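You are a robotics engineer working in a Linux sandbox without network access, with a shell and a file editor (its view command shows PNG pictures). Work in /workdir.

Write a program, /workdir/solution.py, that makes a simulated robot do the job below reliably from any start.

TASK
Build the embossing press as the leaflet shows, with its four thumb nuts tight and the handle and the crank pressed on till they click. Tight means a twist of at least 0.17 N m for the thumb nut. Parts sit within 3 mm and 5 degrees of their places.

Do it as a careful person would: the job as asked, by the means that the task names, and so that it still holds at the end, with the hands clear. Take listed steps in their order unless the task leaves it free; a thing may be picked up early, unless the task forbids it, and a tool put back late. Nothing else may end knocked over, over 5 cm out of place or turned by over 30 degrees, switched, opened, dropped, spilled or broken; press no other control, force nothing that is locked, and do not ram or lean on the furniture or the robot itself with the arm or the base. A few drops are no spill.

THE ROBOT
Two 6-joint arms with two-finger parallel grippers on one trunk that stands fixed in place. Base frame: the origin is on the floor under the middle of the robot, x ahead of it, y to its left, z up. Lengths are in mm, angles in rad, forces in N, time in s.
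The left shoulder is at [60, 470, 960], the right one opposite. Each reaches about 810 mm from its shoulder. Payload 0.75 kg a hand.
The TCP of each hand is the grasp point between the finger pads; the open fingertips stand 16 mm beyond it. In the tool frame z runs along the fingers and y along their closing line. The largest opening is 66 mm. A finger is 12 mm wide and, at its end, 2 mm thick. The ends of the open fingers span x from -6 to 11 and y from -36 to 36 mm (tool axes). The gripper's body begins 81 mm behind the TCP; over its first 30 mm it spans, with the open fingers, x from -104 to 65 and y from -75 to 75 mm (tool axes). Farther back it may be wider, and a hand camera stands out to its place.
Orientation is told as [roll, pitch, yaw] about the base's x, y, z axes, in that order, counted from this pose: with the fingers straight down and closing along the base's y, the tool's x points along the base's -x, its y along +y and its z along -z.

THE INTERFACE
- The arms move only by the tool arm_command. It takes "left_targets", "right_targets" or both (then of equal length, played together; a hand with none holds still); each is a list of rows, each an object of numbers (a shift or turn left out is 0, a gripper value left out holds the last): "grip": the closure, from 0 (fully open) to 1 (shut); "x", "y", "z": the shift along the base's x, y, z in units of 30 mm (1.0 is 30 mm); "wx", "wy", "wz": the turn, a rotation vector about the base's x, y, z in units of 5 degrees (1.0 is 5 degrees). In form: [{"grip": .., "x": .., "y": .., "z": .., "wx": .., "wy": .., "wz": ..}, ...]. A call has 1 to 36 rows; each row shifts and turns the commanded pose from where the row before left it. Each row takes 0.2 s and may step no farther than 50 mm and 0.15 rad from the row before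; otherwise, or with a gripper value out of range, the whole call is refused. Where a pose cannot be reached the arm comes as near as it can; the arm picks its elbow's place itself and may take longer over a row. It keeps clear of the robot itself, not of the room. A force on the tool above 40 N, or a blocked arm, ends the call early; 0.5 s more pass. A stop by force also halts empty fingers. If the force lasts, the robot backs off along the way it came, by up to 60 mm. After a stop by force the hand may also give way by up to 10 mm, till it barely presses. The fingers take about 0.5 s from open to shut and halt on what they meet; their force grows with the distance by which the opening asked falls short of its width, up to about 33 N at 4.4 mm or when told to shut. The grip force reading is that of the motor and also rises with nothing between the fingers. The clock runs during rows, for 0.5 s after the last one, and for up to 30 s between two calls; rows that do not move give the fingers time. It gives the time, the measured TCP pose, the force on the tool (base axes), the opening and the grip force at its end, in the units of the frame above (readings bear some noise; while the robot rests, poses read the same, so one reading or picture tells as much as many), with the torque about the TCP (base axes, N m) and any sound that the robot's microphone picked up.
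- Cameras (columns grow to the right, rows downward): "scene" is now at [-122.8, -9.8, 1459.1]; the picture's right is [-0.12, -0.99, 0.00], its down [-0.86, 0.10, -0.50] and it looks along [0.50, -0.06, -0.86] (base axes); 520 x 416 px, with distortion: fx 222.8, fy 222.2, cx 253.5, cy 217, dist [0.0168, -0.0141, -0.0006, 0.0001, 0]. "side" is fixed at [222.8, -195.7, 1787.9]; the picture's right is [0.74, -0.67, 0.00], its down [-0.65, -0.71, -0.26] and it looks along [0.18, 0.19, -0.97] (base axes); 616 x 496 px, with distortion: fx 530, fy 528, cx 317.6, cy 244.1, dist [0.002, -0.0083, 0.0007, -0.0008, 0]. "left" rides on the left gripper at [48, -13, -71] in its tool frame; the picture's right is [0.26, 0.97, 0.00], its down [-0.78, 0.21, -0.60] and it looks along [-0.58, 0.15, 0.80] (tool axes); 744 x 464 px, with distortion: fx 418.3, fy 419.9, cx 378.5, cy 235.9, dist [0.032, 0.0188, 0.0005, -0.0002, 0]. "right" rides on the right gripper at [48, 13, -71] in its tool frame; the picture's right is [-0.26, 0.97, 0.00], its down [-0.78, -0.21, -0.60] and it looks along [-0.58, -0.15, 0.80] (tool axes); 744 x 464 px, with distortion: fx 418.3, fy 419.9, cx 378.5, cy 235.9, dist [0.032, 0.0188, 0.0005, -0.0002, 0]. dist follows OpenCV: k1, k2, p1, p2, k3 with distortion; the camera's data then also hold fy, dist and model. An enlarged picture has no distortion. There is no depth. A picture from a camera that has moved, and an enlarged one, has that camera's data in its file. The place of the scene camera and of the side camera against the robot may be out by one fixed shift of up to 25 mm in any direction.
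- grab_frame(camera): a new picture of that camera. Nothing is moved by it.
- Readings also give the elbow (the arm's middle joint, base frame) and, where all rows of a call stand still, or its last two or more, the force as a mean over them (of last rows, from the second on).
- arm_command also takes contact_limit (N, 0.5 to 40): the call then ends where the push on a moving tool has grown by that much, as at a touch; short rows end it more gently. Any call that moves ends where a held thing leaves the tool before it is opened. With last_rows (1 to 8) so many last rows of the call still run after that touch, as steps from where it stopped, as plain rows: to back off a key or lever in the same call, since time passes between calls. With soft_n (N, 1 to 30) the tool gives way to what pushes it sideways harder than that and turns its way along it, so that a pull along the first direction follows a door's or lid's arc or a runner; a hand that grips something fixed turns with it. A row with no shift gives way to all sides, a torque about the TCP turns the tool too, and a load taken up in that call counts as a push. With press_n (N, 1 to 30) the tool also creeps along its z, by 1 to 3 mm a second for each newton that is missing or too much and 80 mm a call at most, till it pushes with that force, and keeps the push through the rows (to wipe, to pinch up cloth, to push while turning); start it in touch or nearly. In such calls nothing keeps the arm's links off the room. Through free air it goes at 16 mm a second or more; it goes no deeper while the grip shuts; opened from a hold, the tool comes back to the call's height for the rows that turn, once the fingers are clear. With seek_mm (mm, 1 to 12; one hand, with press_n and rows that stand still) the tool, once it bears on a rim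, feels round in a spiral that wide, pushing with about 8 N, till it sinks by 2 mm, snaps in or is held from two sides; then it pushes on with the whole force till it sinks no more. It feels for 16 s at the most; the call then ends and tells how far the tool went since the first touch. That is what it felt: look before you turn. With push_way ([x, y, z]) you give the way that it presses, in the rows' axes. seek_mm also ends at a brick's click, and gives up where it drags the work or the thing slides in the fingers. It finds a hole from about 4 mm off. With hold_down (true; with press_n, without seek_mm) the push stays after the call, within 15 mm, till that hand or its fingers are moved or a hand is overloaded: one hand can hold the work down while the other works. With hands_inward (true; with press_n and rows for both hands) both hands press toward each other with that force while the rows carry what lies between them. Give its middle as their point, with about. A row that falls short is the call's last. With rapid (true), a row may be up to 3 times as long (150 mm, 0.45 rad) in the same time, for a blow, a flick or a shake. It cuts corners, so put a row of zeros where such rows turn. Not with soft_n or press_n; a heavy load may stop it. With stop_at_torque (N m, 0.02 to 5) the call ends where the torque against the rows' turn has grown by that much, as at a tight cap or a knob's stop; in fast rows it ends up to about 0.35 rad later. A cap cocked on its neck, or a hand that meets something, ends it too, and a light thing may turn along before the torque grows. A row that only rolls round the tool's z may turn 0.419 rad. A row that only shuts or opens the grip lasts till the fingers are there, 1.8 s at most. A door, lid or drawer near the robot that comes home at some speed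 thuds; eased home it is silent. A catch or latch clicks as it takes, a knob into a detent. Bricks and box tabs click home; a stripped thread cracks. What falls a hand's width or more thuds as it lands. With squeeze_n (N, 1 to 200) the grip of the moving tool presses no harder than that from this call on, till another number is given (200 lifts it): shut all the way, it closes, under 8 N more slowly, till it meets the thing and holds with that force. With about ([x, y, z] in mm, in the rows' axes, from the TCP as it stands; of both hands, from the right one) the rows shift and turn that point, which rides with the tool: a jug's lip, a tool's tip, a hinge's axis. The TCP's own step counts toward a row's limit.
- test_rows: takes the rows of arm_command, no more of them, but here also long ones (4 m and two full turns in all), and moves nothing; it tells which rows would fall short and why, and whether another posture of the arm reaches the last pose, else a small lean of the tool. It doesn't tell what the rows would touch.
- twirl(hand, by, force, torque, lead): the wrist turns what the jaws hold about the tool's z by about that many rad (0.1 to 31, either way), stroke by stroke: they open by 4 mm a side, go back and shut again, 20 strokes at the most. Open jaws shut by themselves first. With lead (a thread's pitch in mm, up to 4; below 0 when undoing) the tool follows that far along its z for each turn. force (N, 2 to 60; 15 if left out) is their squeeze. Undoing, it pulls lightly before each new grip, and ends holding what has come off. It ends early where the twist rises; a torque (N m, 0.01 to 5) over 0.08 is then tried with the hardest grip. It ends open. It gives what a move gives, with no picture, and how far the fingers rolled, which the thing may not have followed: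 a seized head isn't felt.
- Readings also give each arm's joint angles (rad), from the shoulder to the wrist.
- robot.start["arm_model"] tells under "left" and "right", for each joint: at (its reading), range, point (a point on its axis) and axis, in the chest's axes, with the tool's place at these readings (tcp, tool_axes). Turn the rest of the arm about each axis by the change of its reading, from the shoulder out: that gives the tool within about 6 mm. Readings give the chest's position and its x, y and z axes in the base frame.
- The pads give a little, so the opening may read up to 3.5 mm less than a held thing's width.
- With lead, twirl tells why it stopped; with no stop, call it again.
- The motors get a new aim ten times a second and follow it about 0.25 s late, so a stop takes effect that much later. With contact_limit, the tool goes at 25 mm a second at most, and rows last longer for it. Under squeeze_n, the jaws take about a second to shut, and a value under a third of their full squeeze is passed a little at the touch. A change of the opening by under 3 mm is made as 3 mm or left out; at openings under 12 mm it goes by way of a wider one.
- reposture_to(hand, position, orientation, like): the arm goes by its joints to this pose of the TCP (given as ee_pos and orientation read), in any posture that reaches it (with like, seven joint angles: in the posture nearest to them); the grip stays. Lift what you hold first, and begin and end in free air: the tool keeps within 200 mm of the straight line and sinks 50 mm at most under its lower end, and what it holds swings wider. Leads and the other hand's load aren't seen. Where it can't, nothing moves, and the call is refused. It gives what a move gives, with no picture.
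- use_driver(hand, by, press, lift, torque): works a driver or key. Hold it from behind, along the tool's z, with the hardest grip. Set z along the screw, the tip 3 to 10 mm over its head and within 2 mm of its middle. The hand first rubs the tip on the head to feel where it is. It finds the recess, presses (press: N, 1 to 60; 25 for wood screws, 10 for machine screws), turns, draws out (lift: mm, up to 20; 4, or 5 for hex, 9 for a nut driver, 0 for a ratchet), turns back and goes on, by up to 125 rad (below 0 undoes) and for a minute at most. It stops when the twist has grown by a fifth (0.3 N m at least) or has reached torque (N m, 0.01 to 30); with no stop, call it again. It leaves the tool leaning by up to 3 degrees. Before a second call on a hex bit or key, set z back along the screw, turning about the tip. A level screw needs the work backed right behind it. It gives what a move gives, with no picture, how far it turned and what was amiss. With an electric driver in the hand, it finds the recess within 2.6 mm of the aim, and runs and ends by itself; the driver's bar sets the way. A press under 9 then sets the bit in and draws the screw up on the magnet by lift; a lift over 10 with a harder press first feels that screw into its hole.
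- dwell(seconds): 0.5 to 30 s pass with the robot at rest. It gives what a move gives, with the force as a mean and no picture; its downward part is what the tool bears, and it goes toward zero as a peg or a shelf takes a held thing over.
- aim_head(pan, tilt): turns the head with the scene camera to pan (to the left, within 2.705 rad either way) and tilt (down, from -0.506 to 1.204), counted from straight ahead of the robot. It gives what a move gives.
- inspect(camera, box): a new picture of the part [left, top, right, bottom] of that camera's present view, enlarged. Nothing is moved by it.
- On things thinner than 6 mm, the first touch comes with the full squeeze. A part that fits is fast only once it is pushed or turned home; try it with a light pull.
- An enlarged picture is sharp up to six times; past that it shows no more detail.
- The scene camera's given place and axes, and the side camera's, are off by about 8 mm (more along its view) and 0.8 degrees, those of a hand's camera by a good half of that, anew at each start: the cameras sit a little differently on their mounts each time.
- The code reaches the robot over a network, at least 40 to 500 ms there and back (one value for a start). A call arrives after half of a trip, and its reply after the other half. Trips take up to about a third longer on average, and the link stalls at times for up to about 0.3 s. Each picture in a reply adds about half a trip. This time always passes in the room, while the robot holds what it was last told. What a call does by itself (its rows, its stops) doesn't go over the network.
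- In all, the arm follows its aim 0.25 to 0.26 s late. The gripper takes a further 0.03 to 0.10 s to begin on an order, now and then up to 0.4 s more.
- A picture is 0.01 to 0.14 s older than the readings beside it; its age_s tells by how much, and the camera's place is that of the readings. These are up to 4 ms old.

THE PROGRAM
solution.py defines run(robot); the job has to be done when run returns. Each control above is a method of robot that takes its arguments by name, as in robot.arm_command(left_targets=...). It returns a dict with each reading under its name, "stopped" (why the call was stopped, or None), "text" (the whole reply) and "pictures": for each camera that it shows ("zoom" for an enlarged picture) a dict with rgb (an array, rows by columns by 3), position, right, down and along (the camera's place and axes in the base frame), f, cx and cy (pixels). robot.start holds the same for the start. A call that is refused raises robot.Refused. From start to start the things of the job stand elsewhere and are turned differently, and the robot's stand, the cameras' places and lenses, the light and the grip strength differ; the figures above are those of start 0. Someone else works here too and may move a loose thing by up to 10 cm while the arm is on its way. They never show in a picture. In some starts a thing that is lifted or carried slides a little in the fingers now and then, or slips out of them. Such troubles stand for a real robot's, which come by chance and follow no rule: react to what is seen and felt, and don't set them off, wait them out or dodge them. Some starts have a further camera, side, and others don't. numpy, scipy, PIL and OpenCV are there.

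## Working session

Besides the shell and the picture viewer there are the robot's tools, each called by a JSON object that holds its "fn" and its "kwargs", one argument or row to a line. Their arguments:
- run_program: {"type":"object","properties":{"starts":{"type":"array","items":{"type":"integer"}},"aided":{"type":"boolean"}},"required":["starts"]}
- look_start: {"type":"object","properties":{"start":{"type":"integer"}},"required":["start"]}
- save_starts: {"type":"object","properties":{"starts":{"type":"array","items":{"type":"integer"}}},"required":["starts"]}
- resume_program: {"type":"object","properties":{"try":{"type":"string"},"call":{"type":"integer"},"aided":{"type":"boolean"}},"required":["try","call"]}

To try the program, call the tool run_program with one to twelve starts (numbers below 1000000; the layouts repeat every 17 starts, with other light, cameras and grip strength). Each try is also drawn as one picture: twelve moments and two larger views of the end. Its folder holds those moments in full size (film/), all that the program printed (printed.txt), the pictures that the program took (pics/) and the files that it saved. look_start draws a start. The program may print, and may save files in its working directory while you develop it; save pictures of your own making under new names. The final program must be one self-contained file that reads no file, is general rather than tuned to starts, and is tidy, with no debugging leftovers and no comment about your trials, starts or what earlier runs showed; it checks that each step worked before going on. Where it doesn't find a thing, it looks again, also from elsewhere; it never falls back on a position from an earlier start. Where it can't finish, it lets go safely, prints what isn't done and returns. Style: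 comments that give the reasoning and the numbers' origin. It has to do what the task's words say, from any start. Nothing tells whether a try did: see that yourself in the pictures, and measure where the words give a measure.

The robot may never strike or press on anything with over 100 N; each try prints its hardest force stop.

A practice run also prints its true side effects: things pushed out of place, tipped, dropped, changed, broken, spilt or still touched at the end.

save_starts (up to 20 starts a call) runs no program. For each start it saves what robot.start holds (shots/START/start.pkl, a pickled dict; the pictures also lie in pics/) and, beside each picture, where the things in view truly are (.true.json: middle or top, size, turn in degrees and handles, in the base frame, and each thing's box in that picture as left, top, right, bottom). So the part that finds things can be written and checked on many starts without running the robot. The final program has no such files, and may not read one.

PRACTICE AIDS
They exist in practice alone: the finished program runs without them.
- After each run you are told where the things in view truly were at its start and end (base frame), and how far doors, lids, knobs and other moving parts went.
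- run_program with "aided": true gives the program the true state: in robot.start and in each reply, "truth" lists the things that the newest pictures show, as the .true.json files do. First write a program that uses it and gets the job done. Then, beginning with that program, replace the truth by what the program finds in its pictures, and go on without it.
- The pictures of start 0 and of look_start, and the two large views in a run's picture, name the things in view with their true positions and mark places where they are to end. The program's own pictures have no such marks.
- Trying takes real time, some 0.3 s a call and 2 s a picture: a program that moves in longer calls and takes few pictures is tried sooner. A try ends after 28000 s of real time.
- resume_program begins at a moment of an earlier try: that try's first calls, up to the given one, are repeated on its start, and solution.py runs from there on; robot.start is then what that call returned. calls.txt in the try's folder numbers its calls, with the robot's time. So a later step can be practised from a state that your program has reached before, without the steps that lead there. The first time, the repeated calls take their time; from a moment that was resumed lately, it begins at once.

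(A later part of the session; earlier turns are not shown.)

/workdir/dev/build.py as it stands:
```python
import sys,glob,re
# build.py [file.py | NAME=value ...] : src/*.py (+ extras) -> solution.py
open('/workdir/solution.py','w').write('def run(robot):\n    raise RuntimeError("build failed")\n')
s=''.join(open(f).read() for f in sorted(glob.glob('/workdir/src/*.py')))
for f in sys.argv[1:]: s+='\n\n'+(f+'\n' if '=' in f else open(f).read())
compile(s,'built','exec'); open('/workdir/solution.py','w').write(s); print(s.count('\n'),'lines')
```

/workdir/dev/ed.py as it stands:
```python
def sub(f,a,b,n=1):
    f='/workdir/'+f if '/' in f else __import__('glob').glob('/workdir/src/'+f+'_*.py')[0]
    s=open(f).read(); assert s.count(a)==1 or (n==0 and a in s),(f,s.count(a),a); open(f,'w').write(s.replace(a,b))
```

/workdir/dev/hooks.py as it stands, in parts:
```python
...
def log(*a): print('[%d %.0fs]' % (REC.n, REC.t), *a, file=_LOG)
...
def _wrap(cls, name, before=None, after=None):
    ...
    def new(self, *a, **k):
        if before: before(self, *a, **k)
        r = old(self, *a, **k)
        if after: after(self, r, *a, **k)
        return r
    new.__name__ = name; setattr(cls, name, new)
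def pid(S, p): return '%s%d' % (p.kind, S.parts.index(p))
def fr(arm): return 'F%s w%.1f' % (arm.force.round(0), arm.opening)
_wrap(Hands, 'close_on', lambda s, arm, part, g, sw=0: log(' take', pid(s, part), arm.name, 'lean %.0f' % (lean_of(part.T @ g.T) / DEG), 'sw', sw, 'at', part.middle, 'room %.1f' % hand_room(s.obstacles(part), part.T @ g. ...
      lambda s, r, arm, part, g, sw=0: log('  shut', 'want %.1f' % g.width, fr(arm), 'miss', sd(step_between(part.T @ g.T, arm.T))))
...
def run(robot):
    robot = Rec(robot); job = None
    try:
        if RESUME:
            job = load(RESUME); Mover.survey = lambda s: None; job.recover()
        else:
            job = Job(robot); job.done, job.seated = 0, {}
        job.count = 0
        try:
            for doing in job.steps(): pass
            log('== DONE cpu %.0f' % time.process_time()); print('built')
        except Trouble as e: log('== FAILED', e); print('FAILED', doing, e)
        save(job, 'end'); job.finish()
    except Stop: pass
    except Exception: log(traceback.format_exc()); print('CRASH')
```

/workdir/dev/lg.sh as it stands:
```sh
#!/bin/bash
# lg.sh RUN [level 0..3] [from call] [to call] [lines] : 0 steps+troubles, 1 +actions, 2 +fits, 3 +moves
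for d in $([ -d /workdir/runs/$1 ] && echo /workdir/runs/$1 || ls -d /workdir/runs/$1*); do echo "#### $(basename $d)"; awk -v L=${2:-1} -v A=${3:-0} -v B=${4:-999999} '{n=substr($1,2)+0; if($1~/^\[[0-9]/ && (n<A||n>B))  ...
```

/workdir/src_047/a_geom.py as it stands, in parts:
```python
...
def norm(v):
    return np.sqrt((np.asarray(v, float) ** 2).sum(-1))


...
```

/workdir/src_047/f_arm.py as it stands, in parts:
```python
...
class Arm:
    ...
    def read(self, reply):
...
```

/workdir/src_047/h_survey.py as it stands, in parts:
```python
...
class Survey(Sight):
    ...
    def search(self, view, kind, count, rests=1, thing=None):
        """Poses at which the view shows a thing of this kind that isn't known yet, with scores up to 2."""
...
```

```bash
cd /workdir; for r in runs/047_*; do tail -2 $r/log.txt | head -1 | cut -c1-160; done | sort | uniq -c; tail -12 runs/047_start34/log.txt | cut -c1-200;  dev/lg.sh 047 0 0 9999 30 | grep -v STEP | cut -c1-170 | grep -v Traceback
```

```text
     12 ValueError: The truth value of an array with more than one element is ambiguous. Use a.any() or a.all()
    ~~~~~~^^^^^^^^^^^^^^^^^^^^^
  File "solution.py", line 2243, in wiggle
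    arm.play(arm.postures(np.array(tools), arm.q)[0], free=False, push=force * ways @ axes.T)
    ~~~~~~~~^^^^^^^^^^^^^^^^^^^^^^^^^^^^^^^^^^^^^^^^^^^^^^^^^^^^^^^^^^^^^^^^^^^^^^^^^^^^^^^^^
  File "solution.py", line 2640, in new
    if after: after(self, r, *a, **k)
              ~~~~~^^^^^^^^^^^^^^^^^^
  File "solution.py", line 2667, in _pl
    log('     mv', arm.name[0], len(path), 'free' * bool(free), push if norm(push) else '', sd(step_between(arm.pose_at(path[-1]), arm.T)), fr(arm), 'tw %.2f' % arm.twist)
                                                                        ~~~~^^^^^^
ValueError: The truth value of an array with more than one element is ambiguous. Use a.any() or a.all()

#### 047_start24
 File "solution.py", line 2701, in run
 for doing in job.steps(): pass
 ~~~~~~~~~^^
 File "solution.py", line 2526, in steps
 frames = mounted(*on_base("frame", [(a * STUD_X, 0) for a in SIDES], PLATE_TOP, STUD_TOP))
 File "solution.py", line 2509, in mounted
 self.persist(self.mount, seat)
 ~~~~~~~~~~~~^^^^^^^^^^^^^^^^^^
 File "solution.py", line 2684, in _persist
 step(*a); break
 ~~~~^^^^
 File "solution.py", line 2331, in mount
 self.insert(arm, seat, likes[goals.index(halt)])
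 ~~~~~~~~~~~^^^^^^^^^^^^^^^^^^^^^^^^^^^^^^^^^^^^^
 File "solution.py", line 2639, in new
 r = old(self, *a, **k)
 File "solution.py", line 2285, in insert
 wiggle(height - 2, force=0)
 ~~~~~~^^^^^^^^^^^^^^^^^^^^^
 File "solution.py", line 2243, in wiggle
 arm.play(arm.postures(np.array(tools), arm.q)[0], free=False, push=force * ways @ axes.T)
 ~~~~~~~~^^^^^^^^^^^^^^^^^^^^^^^^^^^^^^^^^^^^^^^^^^^^^^^^^^^^^^^^^^^^^^^^^^^^^^^^^^^^^^^^^
 File "solution.py", line 2640, in new
 if after: after(self, r, *a, **k)
 ~~~~~^^^^^^^^^^^^^^^^^^
 File "solution.py", line 2667, in _pl
 log(' mv', arm.name[0], len(path), 'free' * bool(free), push if norm(push) else '', sd(step_between(arm.pose_at(path[-1]), arm.T)), fr(arm), 'tw %.2f' % arm.twist)
 ~~~~^^^^^^
ValueError: The truth value of an array with more than one element is ambiguous Use a.any() or a.all()

#### 047_start25
 for doing in job.steps(): pass
 ~~~~~~~~~^^
 File "solution.py", line 2529, in steps
 mounted(Seat(roller_, in_frames("block", z, short), (-0.5, 0, AXLE), 19, facing=Y)) # its body comes first
 ~~~~~~~^^^^^^^^^^^^^^^^^^^^^^^^^^^^^^^^^^^^^^^^^^^^^^^^^^^^^^^^^^^^^^^^^^^^^^^^^^^^
 File "solution.py", line 2509, in mounted
 self.persist(self.mount, seat)
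 ~~~~~~~~~~~~^^^^^^^^^^^^^^^^^^
 File "solution.py", line 2684, in _persist
 step(*a); break
 ~~~~^^^^
 File "solution.py", line 2331, in mount
 self.insert(arm, seat, likes[goals.index(halt)])
 ~~~~~~~~~~~^^^^^^^^^^^^^^^^^^^^^^^^^^^^^^^^^^^^^
 File "solution.py", line 2639, in new
 r = old(self, *a, **k)
 File "solution.py", line 2274, in insert
 wiggle(seat.height, force=2.5) # the arm is too soft sideways to overcome the friction otherwise
 ~~~~~~^^^^^^^^^^^^^^^^^^^^^^^^
 File "solution.py", line 2243, in wiggle
 arm.play(arm.postures(np.array(tools), arm.q)[0], free=False, push=force * ways @ axes.T)
 ~~~~~~~~^^^^^^^^^^^^^^^^^^^^^^^^^^^^^^^^^^^^^^^^^^^^^^^^^^^^^^^^^^^^^^^^^^^^^^^^^^^^^^^^^
 File "solution.py", line 2640, in new
 if after: after(self, r, *a, **k)
 ~~~~~^^^^^^^^^^^^^^^^^^
 File "solution.py", line 2667, in _pl
 log(' mv', arm.name[0], len(path), 'free' * bool(free), push if norm(push) else '', sd(step_between(arm.pose_at(path[-1]), arm.T)), fr(arm), 'tw %.2f' % arm.twist)
 ~~~~^^^^^^
ValueError: The truth value of an array with more than one element is ambiguous Use a.any() or a.all()

#### 047_start26
 mounted(Seat(roller_, in_frames("block", z, short), (-0.5, 0, AXLE), 19, facing=Y)) # its body comes first
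 ~~~~~~~~~^^^^^^^^^^^^^^^^^^^
 File "solution.py", line 2515, in in_frames
 return mounted(*[Seat(kind, [frame], Z * z, FRAME_HEIGHT - z, short, hug=1.8 * side * X)
 for side, frame in zip(SIDES, frames)])
 File "solution.py", line 2509, in mounted
 self.persist(self.mount, seat)
 ~~~~~~~~~~~~^^^^^^^^^^^^^^^^^^
 File "solution.py", line 2684, in _persist
 step(*a); break
 ~~~~^^^^
 File "solution.py", line 2331, in mount
 self.insert(arm, seat, likes[goals.index(halt)])
 ~~~~~~~~~~~^^^^^^^^^^^^^^^^^^^^^^^^^^^^^^^^^^^^^
 File "solution.py", line 2639, in new
 r = old(self, *a, **k)
 File "solution.py", line 2285, in insert
 wiggle(height - 2, force=0)
 ~~~~~~^^^^^^^^^^^^^^^^^^^^^
 File "solution.py", line 2243, in wiggle
 arm.play(arm.postures(np.array(tools), arm.q)[0], free=False, push=force * ways @ axes.T)
 ~~~~~~~~^^^^^^^^^^^^^^^^^^^^^^^^^^^^^^^^^^^^^^^^^^^^^^^^^^^^^^^^^^^^^^^^^^^^^^^^^^^^^^^^^
 File "solution.py", line 2640, in new
 if after: after(self, r, *a, **k)
 ~~~~~^^^^^^^^^^^^^^^^^^
 File "solution.py", line 2667, in _pl
 log(' mv', arm.name[0], len(path), 'free' * bool(free), push if norm(push) else '', sd(step_between(arm.pose_at(path[-1]), arm.T)), fr(arm), 'tw %.2f' % arm.twist)
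 ~~~~^^^^^^
ValueError: The truth value of an array with more than one element is ambiguous Use a.any() or a.all()

#### 047_start27
 mounted(Seat(roller_, in_frames("block", z, short), (-0.5, 0, AXLE), 19, facing=Y)) # its body comes first
 ~~~~~~~~~^^^^^^^^^^^^^^^^^^^
 File "solution.py", line 2515, in in_frames
 return mounted(*[Seat(kind, [frame], Z * z, FRAME_HEIGHT - z, short, hug=1.8 * side * X)
 for side, frame in zip(SIDES, frames)])
 File "solution.py", line 2509, in mounted
 self.persist(self.mount, seat)
 ~~~~~~~~~~~~^^^^^^^^^^^^^^^^^^
 File "solution.py", line 2684, in _persist
 step(*a); break
 ~~~~^^^^
 File "solution.py", line 2331, in mount
 self.insert(arm, seat, likes[goals.index(halt)])
 ~~~~~~~~~~~^^^^^^^^^^^^^^^^^^^^^^^^^^^^^^^^^^^^^
 File "solution.py", line 2639, in new
 r = old(self, *a, **k)
 File "solution.py", line 2285, in insert
 wiggle(height - 2, force=0)
 ~~~~~~^^^^^^^^^^^^^^^^^^^^^
 File "solution.py", line 2243, in wiggle
 arm.play(arm.postures(np.array(tools), arm.q)[0], free=False, push=force * ways @ axes.T)
 ~~~~~~~~^^^^^^^^^^^^^^^^^^^^^^^^^^^^^^^^^^^^^^^^^^^^^^^^^^^^^^^^^^^^^^^^^^^^^^^^^^^^^^^^^
 File "solution.py", line 2640, in new
 if after: after(self, r, *a, **k)
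 ~~~~~^^^^^^^^^^^^^^^^^^
 File "solution.py", line 2667, in _pl
 log(' mv', arm.name[0], len(path), 'free' * bool(free), push if norm(push) else '', sd(step_between(arm.pose_at(path[-1]), arm.T)), fr(arm), 'tw %.2f' % arm.twist)
 ~~~~^^^^^^
ValueError: The truth value of an array with more than one element is ambiguous Use a.any() or a.all()

#### 047_start29
 File "solution.py", line 2701, in run
 for doing in job.steps(): pass
 ~~~~~~~~~^^
 File "solution.py", line 2526, in steps
 frames = mounted(*on_base("frame", [(a * STUD_X, 0) for a in SIDES], PLATE_TOP, STUD_TOP))
 File "solution.py", line 2509, in mounted
 self.persist(self.mount, seat)
 ~~~~~~~~~~~~^^^^^^^^^^^^^^^^^^
 File "solution.py", line 2684, in _persist
 step(*a); break
 ~~~~^^^^
 File "solution.py", line 2331, in mount
 self.insert(arm, seat, likes[goals.index(halt)])
 ~~~~~~~~~~~^^^^^^^^^^^^^^^^^^^^^^^^^^^^^^^^^^^^^
 File "solution.py", line 2639, in new
 r = old(self, *a, **k)
 File "solution.py", line 2274, in insert
 wiggle(seat.height, force=2.5) # the arm is too soft sideways to overcome the friction otherwise
 ~~~~~~^^^^^^^^^^^^^^^^^^^^^^^^
 File "solution.py", line 2243, in wiggle
 arm.play(arm.postures(np.array(tools), arm.q)[0], free=False, push=force * ways @ axes.T)
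 ~~~~~~~~^^^^^^^^^^^^^^^^^^^^^^^^^^^^^^^^^^^^^^^^^^^^^^^^^^^^^^^^^^^^^^^^^^^^^^^^^^^^^^^^^
 File "solution.py", line 2640, in new
 if after: after(self, r, *a, **k)
 ~~~~~^^^^^^^^^^^^^^^^^^
 File "solution.py", line 2667, in _pl
 log(' mv', arm.name[0], len(path), 'free' * bool(free), push if norm(push) else '', sd(step_between(arm.pose_at(path[-1]), arm.T)), fr(arm), 'tw %.2f' % arm.twist)
 ~~~~^^^^^^
ValueError: The truth value of an array with more than one element is ambiguous Use a.any() or a.all()

#### 047_start34
 File "solution.py", line 2701, in run
 for doing in job.steps(): pass
 ~~~~~~~~~^^
 File "solution.py", line 2526, in steps
 frames = mounted(*on_base("frame", [(a * STUD_X, 0) for a in SIDES], PLATE_TOP, STUD_TOP))
 File "solution.py", line 2509, in mounted
 self.persist(self.mount, seat)
 ~~~~~~~~~~~~^^^^^^^^^^^^^^^^^^
 File "solution.py", line 2684, in _persist
 step(*a); break
 ~~~~^^^^
 File "solution.py", line 2331, in mount
 self.insert(arm, seat, likes[goals.index(halt)])
 ~~~~~~~~~~~^^^^^^^^^^^^^^^^^^^^^^^^^^^^^^^^^^^^^
 File "solution.py", line 2639, in new
 r = old(self, *a, **k)
 File "solution.py", line 2285, in insert
 wiggle(height - 2, force=0)
 ~~~~~~^^^^^^^^^^^^^^^^^^^^^
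 File "solution.py", line 2243, in wiggle
 arm.play(arm.postures(np.array(tools), arm.q)[0], free=False, push=force * ways @ axes.T)
 ~~~~~~~~^^^^^^^^^^^^^^^^^^^^^^^^^^^^^^^^^^^^^^^^^^^^^^^^^^^^^^^^^^^^^^^^^^^^^^^^^^^^^^^^^
 File "solution.py", line 2640, in new
 if after: after(self, r, *a, **k)
 ~~~~~^^^^^^^^^^^^^^^^^^
 File "solution.py", line 2667, in _pl
 log(' mv', arm.name[0], len(path), 'free' * bool(free), push if norm(push) else '', sd(step_between(arm.pose_at(path[-1]), arm.T)), fr(arm), 'tw %.2f' % arm.twist)
 ~~~~^^^^^^
ValueError: The truth value of an array with more than one element is ambiguous Use a.any() or a.all()

#### 047_start35
 in_frames("pad", SILL + 2 * BLOCK_HEIGHT, short=4)
 ~~~~~~~~~^^^^^^^^^^^^^^^^^^^^^^^^^^^^^^^^^^^^^^^^^
 File "solution.py", line 2515, in in_frames
 return mounted(*[Seat(kind, [frame], Z * z, FRAME_HEIGHT - z, short, hug=1.8 * side * X)
 for side, frame in zip(SIDES, frames)])
 File "solution.py", line 2509, in mounted
 self.persist(self.mount, seat)
 ~~~~~~~~~~~~^^^^^^^^^^^^^^^^^^
 File "solution.py", line 2684, in _persist
 step(*a); break
 ~~~~^^^^
 File "solution.py", line 2331, in mount
 self.insert(arm, seat, likes[goals.index(halt)])
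 ~~~~~~~~~~~^^^^^^^^^^^^^^^^^^^^^^^^^^^^^^^^^^^^^
 File "solution.py", line 2639, in new
 r = old(self, *a, **k)
 File "solution.py", line 2285, in insert
 wiggle(height - 2, force=0)
 ~~~~~~^^^^^^^^^^^^^^^^^^^^^
 File "solution.py", line 2243, in wiggle
 arm.play(arm.postures(np.array(tools), arm.q)[0], free=False, push=force * ways @ axes.T)
 ~~~~~~~~^^^^^^^^^^^^^^^^^^^^^^^^^^^^^^^^^^^^^^^^^^^^^^^^^^^^^^^^^^^^^^^^^^^^^^^^^^^^^^^^^
 File "solution.py", line 2640, in new
 if after: after(self, r, *a, **k)
 ~~~~~^^^^^^^^^^^^^^^^^^
 File "solution.py", line 2667, in _pl
 log(' mv', arm.name[0], len(path), 'free' * bool(free), push if norm(push) else '', sd(step_between(arm.pose_at(path[-1]), arm.T)), fr(arm), 'tw %.2f' % arm.twist)
 ~~~~^^^^^^
ValueError: The truth value of an array with more than one element is ambiguous Use a.any() or a.all()

#### 047_start36
 File "solution.py", line 2701, in run
 for doing in job.steps(): pass
 ~~~~~~~~~^^
 File "solution.py", line 2526, in steps
 frames = mounted(*on_base("frame", [(a * STUD_X, 0) for a in SIDES], PLATE_TOP, STUD_TOP))
 File "solution.py", line 2509, in mounted
 self.persist(self.mount, seat)
 ~~~~~~~~~~~~^^^^^^^^^^^^^^^^^^
 File "solution.py", line 2684, in _persist
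 step(*a); break
 ~~~~^^^^
 File "solution.py", line 2331, in mount
 self.insert(arm, seat, likes[goals.index(halt)])
 ~~~~~~~~~~~^^^^^^^^^^^^^^^^^^^^^^^^^^^^^^^^^^^^^
 File "solution.py", line 2639, in new
 r = old(self, *a, **k)
 File "solution.py", line 2274, in insert
 wiggle(seat.height, force=2.5) # the arm is too soft sideways to overcome the friction otherwise
 ~~~~~~^^^^^^^^^^^^^^^^^^^^^^^^
 File "solution.py", line 2243, in wiggle
 arm.play(arm.postures(np.array(tools), arm.q)[0], free=False, push=force * ways @ axes.T)
 ~~~~~~~~^^^^^^^^^^^^^^^^^^^^^^^^^^^^^^^^^^^^^^^^^^^^^^^^^^^^^^^^^^^^^^^^^^^^^^^^^^^^^^^^^
 File "solution.py", line 2640, in new
 if after: after(self, r, *a, **k)
 ~~~~~^^^^^^^^^^^^^^^^^^
 File "solution.py", line 2667, in _pl
 log(' mv', arm.name[0], len(path), 'free' * bool(free), push if norm(push) else '', sd(step_between(arm.pose_at(path[-1]), arm.T)), fr(arm), 'tw %.2f' % arm.twist)
 ~~~~^^^^^^
ValueError: The truth value of an array with more than one element is ambiguous Use a.any() or a.all()

#### 047_start38
 File "solution.py", line 2701, in run
 for doing in job.steps(): pass
 ~~~~~~~~~^^
 File "solution.py", line 2526, in steps
 frames = mounted(*on_base("frame", [(a * STUD_X, 0) for a in SIDES], PLATE_TOP, STUD_TOP))
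 File "solution.py", line 2509, in mounted
 self.persist(self.mount, seat)
 ~~~~~~~~~~~~^^^^^^^^^^^^^^^^^^
 File "solution.py", line 2684, in _persist
 step(*a); break
 ~~~~^^^^
 File "solution.py", line 2331, in mount
 self.insert(arm, seat, likes[goals.index(halt)])
 ~~~~~~~~~~~^^^^^^^^^^^^^^^^^^^^^^^^^^^^^^^^^^^^^
 File "solution.py", line 2639, in new
 r = old(self, *a, **k)
 File "solution.py", line 2274, in insert
 wiggle(seat.height, force=2.5) # the arm is too soft sideways to overcome the friction otherwise
 ~~~~~~^^^^^^^^^^^^^^^^^^^^^^^^
 File "solution.py", line 2243, in wiggle
 arm.play(arm.postures(np.array(tools), arm.q)[0], free=False, push=force * ways @ axes.T)
 ~~~~~~~~^^^^^^^^^^^^^^^^^^^^^^^^^^^^^^^^^^^^^^^^^^^^^^^^^^^^^^^^^^^^^^^^^^^^^^^^^^^^^^^^^
 File "solution.py", line 2640, in new
 if after: after(self, r, *a, **k)
 ~~~~~^^^^^^^^^^^^^^^^^^
 File "solution.py", line 2667, in _pl
 log(' mv', arm.name[0], len(path), 'free' * bool(free), push if norm(push) else '', sd(step_between(arm.pose_at(path[-1]), arm.T)), fr(arm), 'tw %.2f' % arm.twist)
 ~~~~^^^^^^
ValueError: The truth value of an array with more than one element is ambiguous Use a.any() or a.all()

#### 047_start45
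 in_frames("pad", SILL + 2 * BLOCK_HEIGHT, short=4)
 ~~~~~~~~~^^^^^^^^^^^^^^^^^^^^^^^^^^^^^^^^^^^^^^^^^
 File "solution.py", line 2515, in in_frames
 return mounted(*[Seat(kind, [frame], Z * z, FRAME_HEIGHT - z, short, hug=1.8 * side * X)
 for side, frame in zip(SIDES, frames)])
 File "solution.py", line 2509, in mounted
 self.persist(self.mount, seat)
 ~~~~~~~~~~~~^^^^^^^^^^^^^^^^^^
 File "solution.py", line 2684, in _persist
 step(*a); break
 ~~~~^^^^
 File "solution.py", line 2331, in mount
 self.insert(arm, seat, likes[goals.index(halt)])
 ~~~~~~~~~~~^^^^^^^^^^^^^^^^^^^^^^^^^^^^^^^^^^^^^
 File "solution.py", line 2639, in new
 r = old(self, *a, **k)
 File "solution.py", line 2285, in insert
 wiggle(height - 2, force=0)
 ~~~~~~^^^^^^^^^^^^^^^^^^^^^
 File "solution.py", line 2243, in wiggle
 arm.play(arm.postures(np.array(tools), arm.q)[0], free=False, push=force * ways @ axes.T)
 ~~~~~~~~^^^^^^^^^^^^^^^^^^^^^^^^^^^^^^^^^^^^^^^^^^^^^^^^^^^^^^^^^^^^^^^^^^^^^^^^^^^^^^^^^
 File "solution.py", line 2640, in new
 if after: after(self, r, *a, **k)
 ~~~~~^^^^^^^^^^^^^^^^^^
 File "solution.py", line 2667, in _pl
 log(' mv', arm.name[0], len(path), 'free' * bool(free), push if norm(push) else '', sd(step_between(arm.pose_at(path[-1]), arm.T)), fr(arm), 'tw %.2f' % arm.twist)
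 ~~~~^^^^^^
ValueError: The truth value of an array with more than one element is ambiguous Use a.any() or a.all()

#### 047_start47
 File "solution.py", line 2701, in run
 for doing in job.steps(): pass
 ~~~~~~~~~^^
 File "solution.py", line 2526, in steps
 frames = mounted(*on_base("frame", [(a * STUD_X, 0) for a in SIDES], PLATE_TOP, STUD_TOP))
 File "solution.py", line 2509, in mounted
 self.persist(self.mount, seat)
 ~~~~~~~~~~~~^^^^^^^^^^^^^^^^^^
 File "solution.py", line 2684, in _persist
 step(*a); break
 ~~~~^^^^
 File "solution.py", line 2331, in mount
 self.insert(arm, seat, likes[goals.index(halt)])
 ~~~~~~~~~~~^^^^^^^^^^^^^^^^^^^^^^^^^^^^^^^^^^^^^
 File "solution.py", line 2639, in new
 r = old(self, *a, **k)
 File "solution.py", line 2274, in insert
 wiggle(seat.height, force=2.5) # the arm is too soft sideways to overcome the friction otherwise
 ~~~~~~^^^^^^^^^^^^^^^^^^^^^^^^
 File "solution.py", line 2243, in wiggle
 arm.play(arm.postures(np.array(tools), arm.q)[0], free=False, push=force * ways @ axes.T)
 ~~~~~~~~^^^^^^^^^^^^^^^^^^^^^^^^^^^^^^^^^^^^^^^^^^^^^^^^^^^^^^^^^^^^^^^^^^^^^^^^^^^^^^^^^
 File "solution.py", line 2640, in new
 if after: after(self, r, *a, **k)
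 ~~~~~^^^^^^^^^^^^^^^^^^
 File "solution.py", line 2667, in _pl
 log(' mv', arm.name[0], len(path), 'free' * bool(free), push if norm(push) else '', sd(step_between(arm.pose_at(path[-1]), arm.T)), fr(arm), 'tw %.2f' % arm.twist)
 ~~~~^^^^^^
ValueError: The truth value of an array with more than one element is ambiguous Use a.any() or a.all()

#### 047_start48
 mounted(Seat(roller_, in_frames("block", z, short), (-0.5, 0, AXLE), 19, facing=Y)) # its body comes first
 ~~~~~~~~~^^^^^^^^^^^^^^^^^^^
 File "solution.py", line 2515, in in_frames
 return mounted(*[Seat(kind, [frame], Z * z, FRAME_HEIGHT - z, short, hug=1.8 * side * X)
 for side, frame in zip(SIDES, frames)])
 File "solution.py", line 2509, in mounted
 self.persist(self.mount, seat)
 ~~~~~~~~~~~~^^^^^^^^^^^^^^^^^^
 File "solution.py", line 2684, in _persist
 step(*a); break
 ~~~~^^^^
 File "solution.py", line 2331, in mount
 self.insert(arm, seat, likes[goals.index(halt)])
 ~~~~~~~~~~~^^^^^^^^^^^^^^^^^^^^^^^^^^^^^^^^^^^^^
 File "solution.py", line 2639, in new
 r = old(self, *a, **k)
 File "solution.py", line 2274, in insert
 wiggle(seat.height, force=2.5) # the arm is too soft sideways to overcome the friction otherwise
 ~~~~~~^^^^^^^^^^^^^^^^^^^^^^^^
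 File "solution.py", line 2243, in wiggle
 arm.play(arm.postures(np.array(tools), arm.q)[0], free=False, push=force * ways @ axes.T)
 ~~~~~~~~^^^^^^^^^^^^^^^^^^^^^^^^^^^^^^^^^^^^^^^^^^^^^^^^^^^^^^^^^^^^^^^^^^^^^^^^^^^^^^^^^
 File "solution.py", line 2640, in new
 if after: after(self, r, *a, **k)
 ~~~~~^^^^^^^^^^^^^^^^^^
 File "solution.py", line 2667, in _pl
 log(' mv', arm.name[0], len(path), 'free' * bool(free), push if norm(push) else '', sd(step_between(arm.pose_at(path[-1]), arm.T)), fr(arm), 'tw %.2f' % arm.twist)
 ~~~~^^^^^^
ValueError: The truth value of an array with more than one element is ambiguous Use a.any() or a.all()
```

```bash
cd /workdir; cat > /tmp/e1.py <<'EOF'
exec(open('/workdir/dev/ed.py').read())
sub('dev/hooks.py',"push if norm(push) else ''","('wiggle%.1f' % norm(push).max() if np.ndim(push) > 1 else push if norm(push) else '')")
sub('dev/hooks.py','''        if before: before(self, *a, **k)
        r = old(self, *a, **k)
        if after: after(self, r, *a, **k)
''','''        try:
            if before: before(self, *a, **k)
        except Exception as e: log('HOOKERR', name, e)
        r = old(self, *a, **k)
        try:
            if after: after(self, r, *a, **k)
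        except Exception as e: log('HOOKERR', name, e)
''')
sub('dev/hooks.py',"except Exception: log(traceback.format_exc()); print('CRASH')","except Exception as e: open('crash.txt', 'w').write(traceback.format_exc()); log('!! CRASH', repr(e)); print('CRASH')")
EOF
python /tmp/e1.py; cat dev/lg.sh; cat dev/seq.sh; for r in runs/047_*; do sed -i '/Traceback/,$d' $r/log.txt; done; dev/lg.sh 047_start48 3 318 340 40 | grep -v fit | cut -c1-150; dev/lg.sh 047_start25 3 270 292 60 | grep -v fit | cut -c1-150 | tail -8;  dev/lg.sh 047_start29 3 150 170 90 | grep -v fit | cut -c1-150 | tail -8
```

```text
#!/bin/bash
# lg.sh RUN [level 0..3] [from call] [to call] [lines] : 0 steps+troubles, 1 +actions, 2 +fits, 3 +moves
for d in $([ -d /workdir/runs/$1 ] && echo /workdir/runs/$1 || ls -d /workdir/runs/$1*); do echo "#### $(basename $d)"; awk -v L=${2:-1} -v A=${3:-0} -v B=${4:-999999} '{n=substr($1,2)+0; if($1~/^\[[0-9]/ && (n<A||n>B)) next; if(L<3&&/ mv /) next; if(L<2&&(/ fit /&&!/q 0\.[0-5]/||/ search /)) next; if(L<1&&$1~/^\[[0-9]/&&!/TROUBLE|DONE|FAILED| ! |OFF/) next; if(/SAVED/) next; if(/None hardest press/){if(seen[$(NF-1)]++) next}; if(/ ! arm_command stopped/&&!/heard/) next; print}' $d/log.txt | sed 's/ sd .*//; s/  */ /g; s/\[ /[/g; s/\. / /g; s/\.\]/]/g; s/ \]/]/g' | sed "s/ (the readings.*one//; s/; the commanded pose is now the measured one//; s/TROUBLE //; s/hand out of reach, approached as far as the arm can/OOR/; s/arm_command None //" | cut -c1-170 | tail -n ${5:-60}; done
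#!/bin/bash
# seq.sh RUNPREFIX kindregex minstudies : study sequences of long insertions
for r in /workdir/runs/$1*; do awk -v R=$(basename $r | sed 's/.*start/s/') -v K="$2" -v M=$3 '/== STEP/{s=$7 $8; k=$5} / insert /{n=0; o=R " step" k " " $1 " " $4 $6; on=(s~K)} on&&/ study /{n++; match($0,/rel \[[^]]*\]/); a=substr($0,RSTART+5,RLENGTH-6); split(a,v," "); match($0,/yaw [-0-9.]*/); y=substr($0,RSTART+4,RLENGTH-4); if(n>1) o=o sprintf(" %.1f,%.1f,%s|%.0f",v[1],v[2],y,v[3])} on&&(/let_go/||/TROUBLE/){if(n>=M) print substr(o,1,'${4:-260}') (/TROUBLE/?" !":""); on=0}' $r/log.txt; done | sed 's/\([ ,-]\)0\./\1./g'
#### 047_start48
[322 528s] mv l 2 free [-0.6 0.8 -4.7 0.3 0.3 -0.2] F[6 -7 -3] w22.5 tw -0.02
[323 529s] mv l 1 free [-0.8 0.3 -2.9 0.3 0.3 -0] F[1 -0 -3] w22.5 tw -0.02
[324 530s] mv l 4 free [0.4 -0.1 3.3 -0.4 -0 -0] F[1 -2 0] w22.5 tw 0.01
[325 531s] mv l 1 free [1.5 -0.7 2.8 -0.6 -0.3 -0.1] F[0 -0 0] w22.5 tw 0.01
[326 532s] mv l 1 free [0.6 0.1 1.1 -0.3 -0.1 0.1] F[-5 5 -2] w22.5 tw -0.01
[328 532s] study True rel [-1.5 0.2 48.1] h 48.1 tilt 0.3 yaw -0.0 F[-5 5 -2] w22.5
[329 534s] mv l 2 free [0.5 0.6 1 -0.2 0 -0] F[2 -1 0] w22.5 tw -0.02
[331 534s] study True rel [-1 -0.6 43] h 43.0 tilt 0.3 yaw -0.0 F[2 -1 0] w22.5
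[332 537s] mv l 4 [0.1 0.3 -0.5 -0.1 0 -0.1] F[2 -2 1] w22.5 tw -0.02
[333 538s] mv l 5 [-0.6 -1.3 0.8 -0.3 -0.1 -0.1] F[1 -2 -0] w22.5 tw 0.00
[334 540s] mv l 6 [-0.7 -1.5 1.3 -0.4 -0.1 -0] F[0 -2 1] w22.5 tw -0.02
[335 542s] mv l 4 [1 1.5 0] [-0.2 -1.5 3.2 -0.5 -0.1 -0.1] F[-1 -4 4] w22.5 tw 0.06
[337 542s] study True rel [-0.3 -0.3 5.6] h 5.6 tilt 0.5 yaw -0.3 F[-1 -4 4] w22.5
[280 448s] mv r 2 free [-1.2 0.2 -1.6 0.2 0.1 0.2] F[-2 -3 -2] w26.4 tw 0.01
[281 449s] mv r 1 free [-0.3 0.1 -0.3 -0.5 0.1 -0.1] F[-2 -3 -2] w26.4 tw -0.03
[283 449s] study True rel [0.5 0.3 22.3] h 22.3 tilt 0.3 yaw -0.2 F[-2 -3 -2] w26.4
[284 451s] mv r 4 [1 0.1 1.1 0.2 -0 -0.2] F[0 1 -1] w26.4 tw 0.03
[286 451s] study True rel [-0.1 0.7 14.6] h 14.6 tilt 0.1 yaw -0.3 F[0 1 -1] w26.4
[287 454s] mv r 6 [0.5 2 4 0.6 -0 -0] F[-6 -10 2] w26.4 tw -0.02
[288 455s] mv r 4 [0.3 2 7.6 0.6 -0.2 -0] F[0 0 9] w26.4 tw -0.02
[290 455s] study True rel [-1.4 -0.9 4.9] h 4.9 tilt 3.4 yaw -0.0 F[0 0 9] w26.4 SLID [-2.2 -0.1 0.7 -2.7 -2.8 0.1]
[160 268s] study True rel [-1 -1.4 97.2] h 97.2 tilt 0.3 yaw 0.2 F[-2 5 -3] w15.4 SLID [-4.7 -0.2 1.6 0.2 -5.8 0.3]
[161 270s] mv l 1 free [1.5 0.5 1.1 0.1 -0 0] F[-2 3 -3] w15.4 tw 0.03
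[162 270s] mv l 1 free [0.3 -0.9 1.6 -0.3 -0.1 0.1] F[3 -8 -1] w15.4 tw -0.02
[163 271s] mv l 1 free [-0.3 -0 1.6 0.1 -0 0.1] F[-0 0 -2] w15.4 tw 0.04
[164 273s] mv l 5 [-0.7 -0.3 2 -0.3 -0.1 -0.1] F[0 -2 1] w15.4 tw -0.02
[165 275s] mv l 6 [-0.1 -0.9 3.7 -0.4 -0.2 -0.1] F[-0 -0 1] w15.4 tw -0.05
[166 277s] mv l 7 [0.2 -1.4 8.2 -0.5 -0.1 -0] F[-2 1 7] w15.4 tw 0.02
[168 277s] study True rel [1 0.4 72.7] h 72.7 tilt 0.3 yaw 0.0 F[-2 1 7] w15.4 SLID [-4.9 -0.3 1.6 0.4 -6 0.3]
```

```bash
cd /workdir; cat > dev/first.py <<'EOF'
# first.py PREFIX...: by kind, number of push attempts per insertion
import sys,glob,re,collections
for pre in sys.argv[1:]:
    R=collections.defaultdict(list)
    for f in sorted(glob.glob('/workdir/runs/%s*/log.txt'%pre)):
        on=False
        for l in list(open(f))+['END']:
            m=re.search(r'== STEP (\d+) \w+ (.*) cpu',l)
            if m: kind=m[2]+('2' if m[1] in('8','9') else '')
            if ' insert ' in l and 'TROUBLE' not in l: on=True; n=0; last=''; hs=[]
            if on and ' mv ' in l:
                w='F' if 'free' in l else 'W' if 'wiggle2' in l else 'P'
                if w=='W' or (w=='P' and last=='F'): n+=1
                last=w
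            if on and ('let_go' in l or 'TROUBLE' in l or l=='END'):
                R[kind].append(str(n) if 'let_go' in l else '(%d%s)'%(n,'!' if 'TROUBLE' in l else '+')); on=False
    for k,v in R.items(): print(pre,k,'%d/%d first;'%(v.count('1'),len(v)),' '.join(x for x in v if x!='1'))
EOF
python dev/first.py 046 047
```

```text
046 frame 13/25 first; 2 3 2 2 2 2 2 2 3 3 (0!) 3
046 block 21/24 first; 7 2 2
046 steel roller 8/14 first; 3 (6!) 3 2 (0!) 6
046 block2 10/36 first; (12!) (12!) (12!) (12!) (12!) (12!) 6 (12!) (12!) (12!) (12!) (12!) (12!) 2 3 3 4 2 (12!) (12!) (12!) (12!) (12!) (12!) 2 3
046 brass roller 8/9 first; 4
046 pad 14/19 first; 2 (12!) 2 2 2
046 guard 7/10 first; (12!) 3 4
046 feed plate 12/16 first; 3 (0!) 3 2
046 bridge 4/7 first; 4 2 2
046 nut 21/31 first; 2 3 2 4 (12!) (12!) (12!) (12!) 3 3
046 crank 2/7 first; 2 (0!) 4 2 2
046 handle 5/7 first; (0!) 2
047 frame 13/19 first; (1+) (1+) (1+) (1+) (1+) (1+)
047 block 11/12 first; (1+)
047 steel roller 4/5 first; (1+)
047 block2 4/6 first; (1+) (1+)
047 brass roller 2/2 first; 
047 pad 0/2 first; (1+) (1+)
```

```bash
cd /workdir; python dev/build.py dev/hooks.py MAXSET=5; rm -rf runs/047_*/pics runs/047_*/film; df -h /workdir | tail -1
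```

```text
2713 lines
/dev/vda        252G  3.7G   78G   5% /
```

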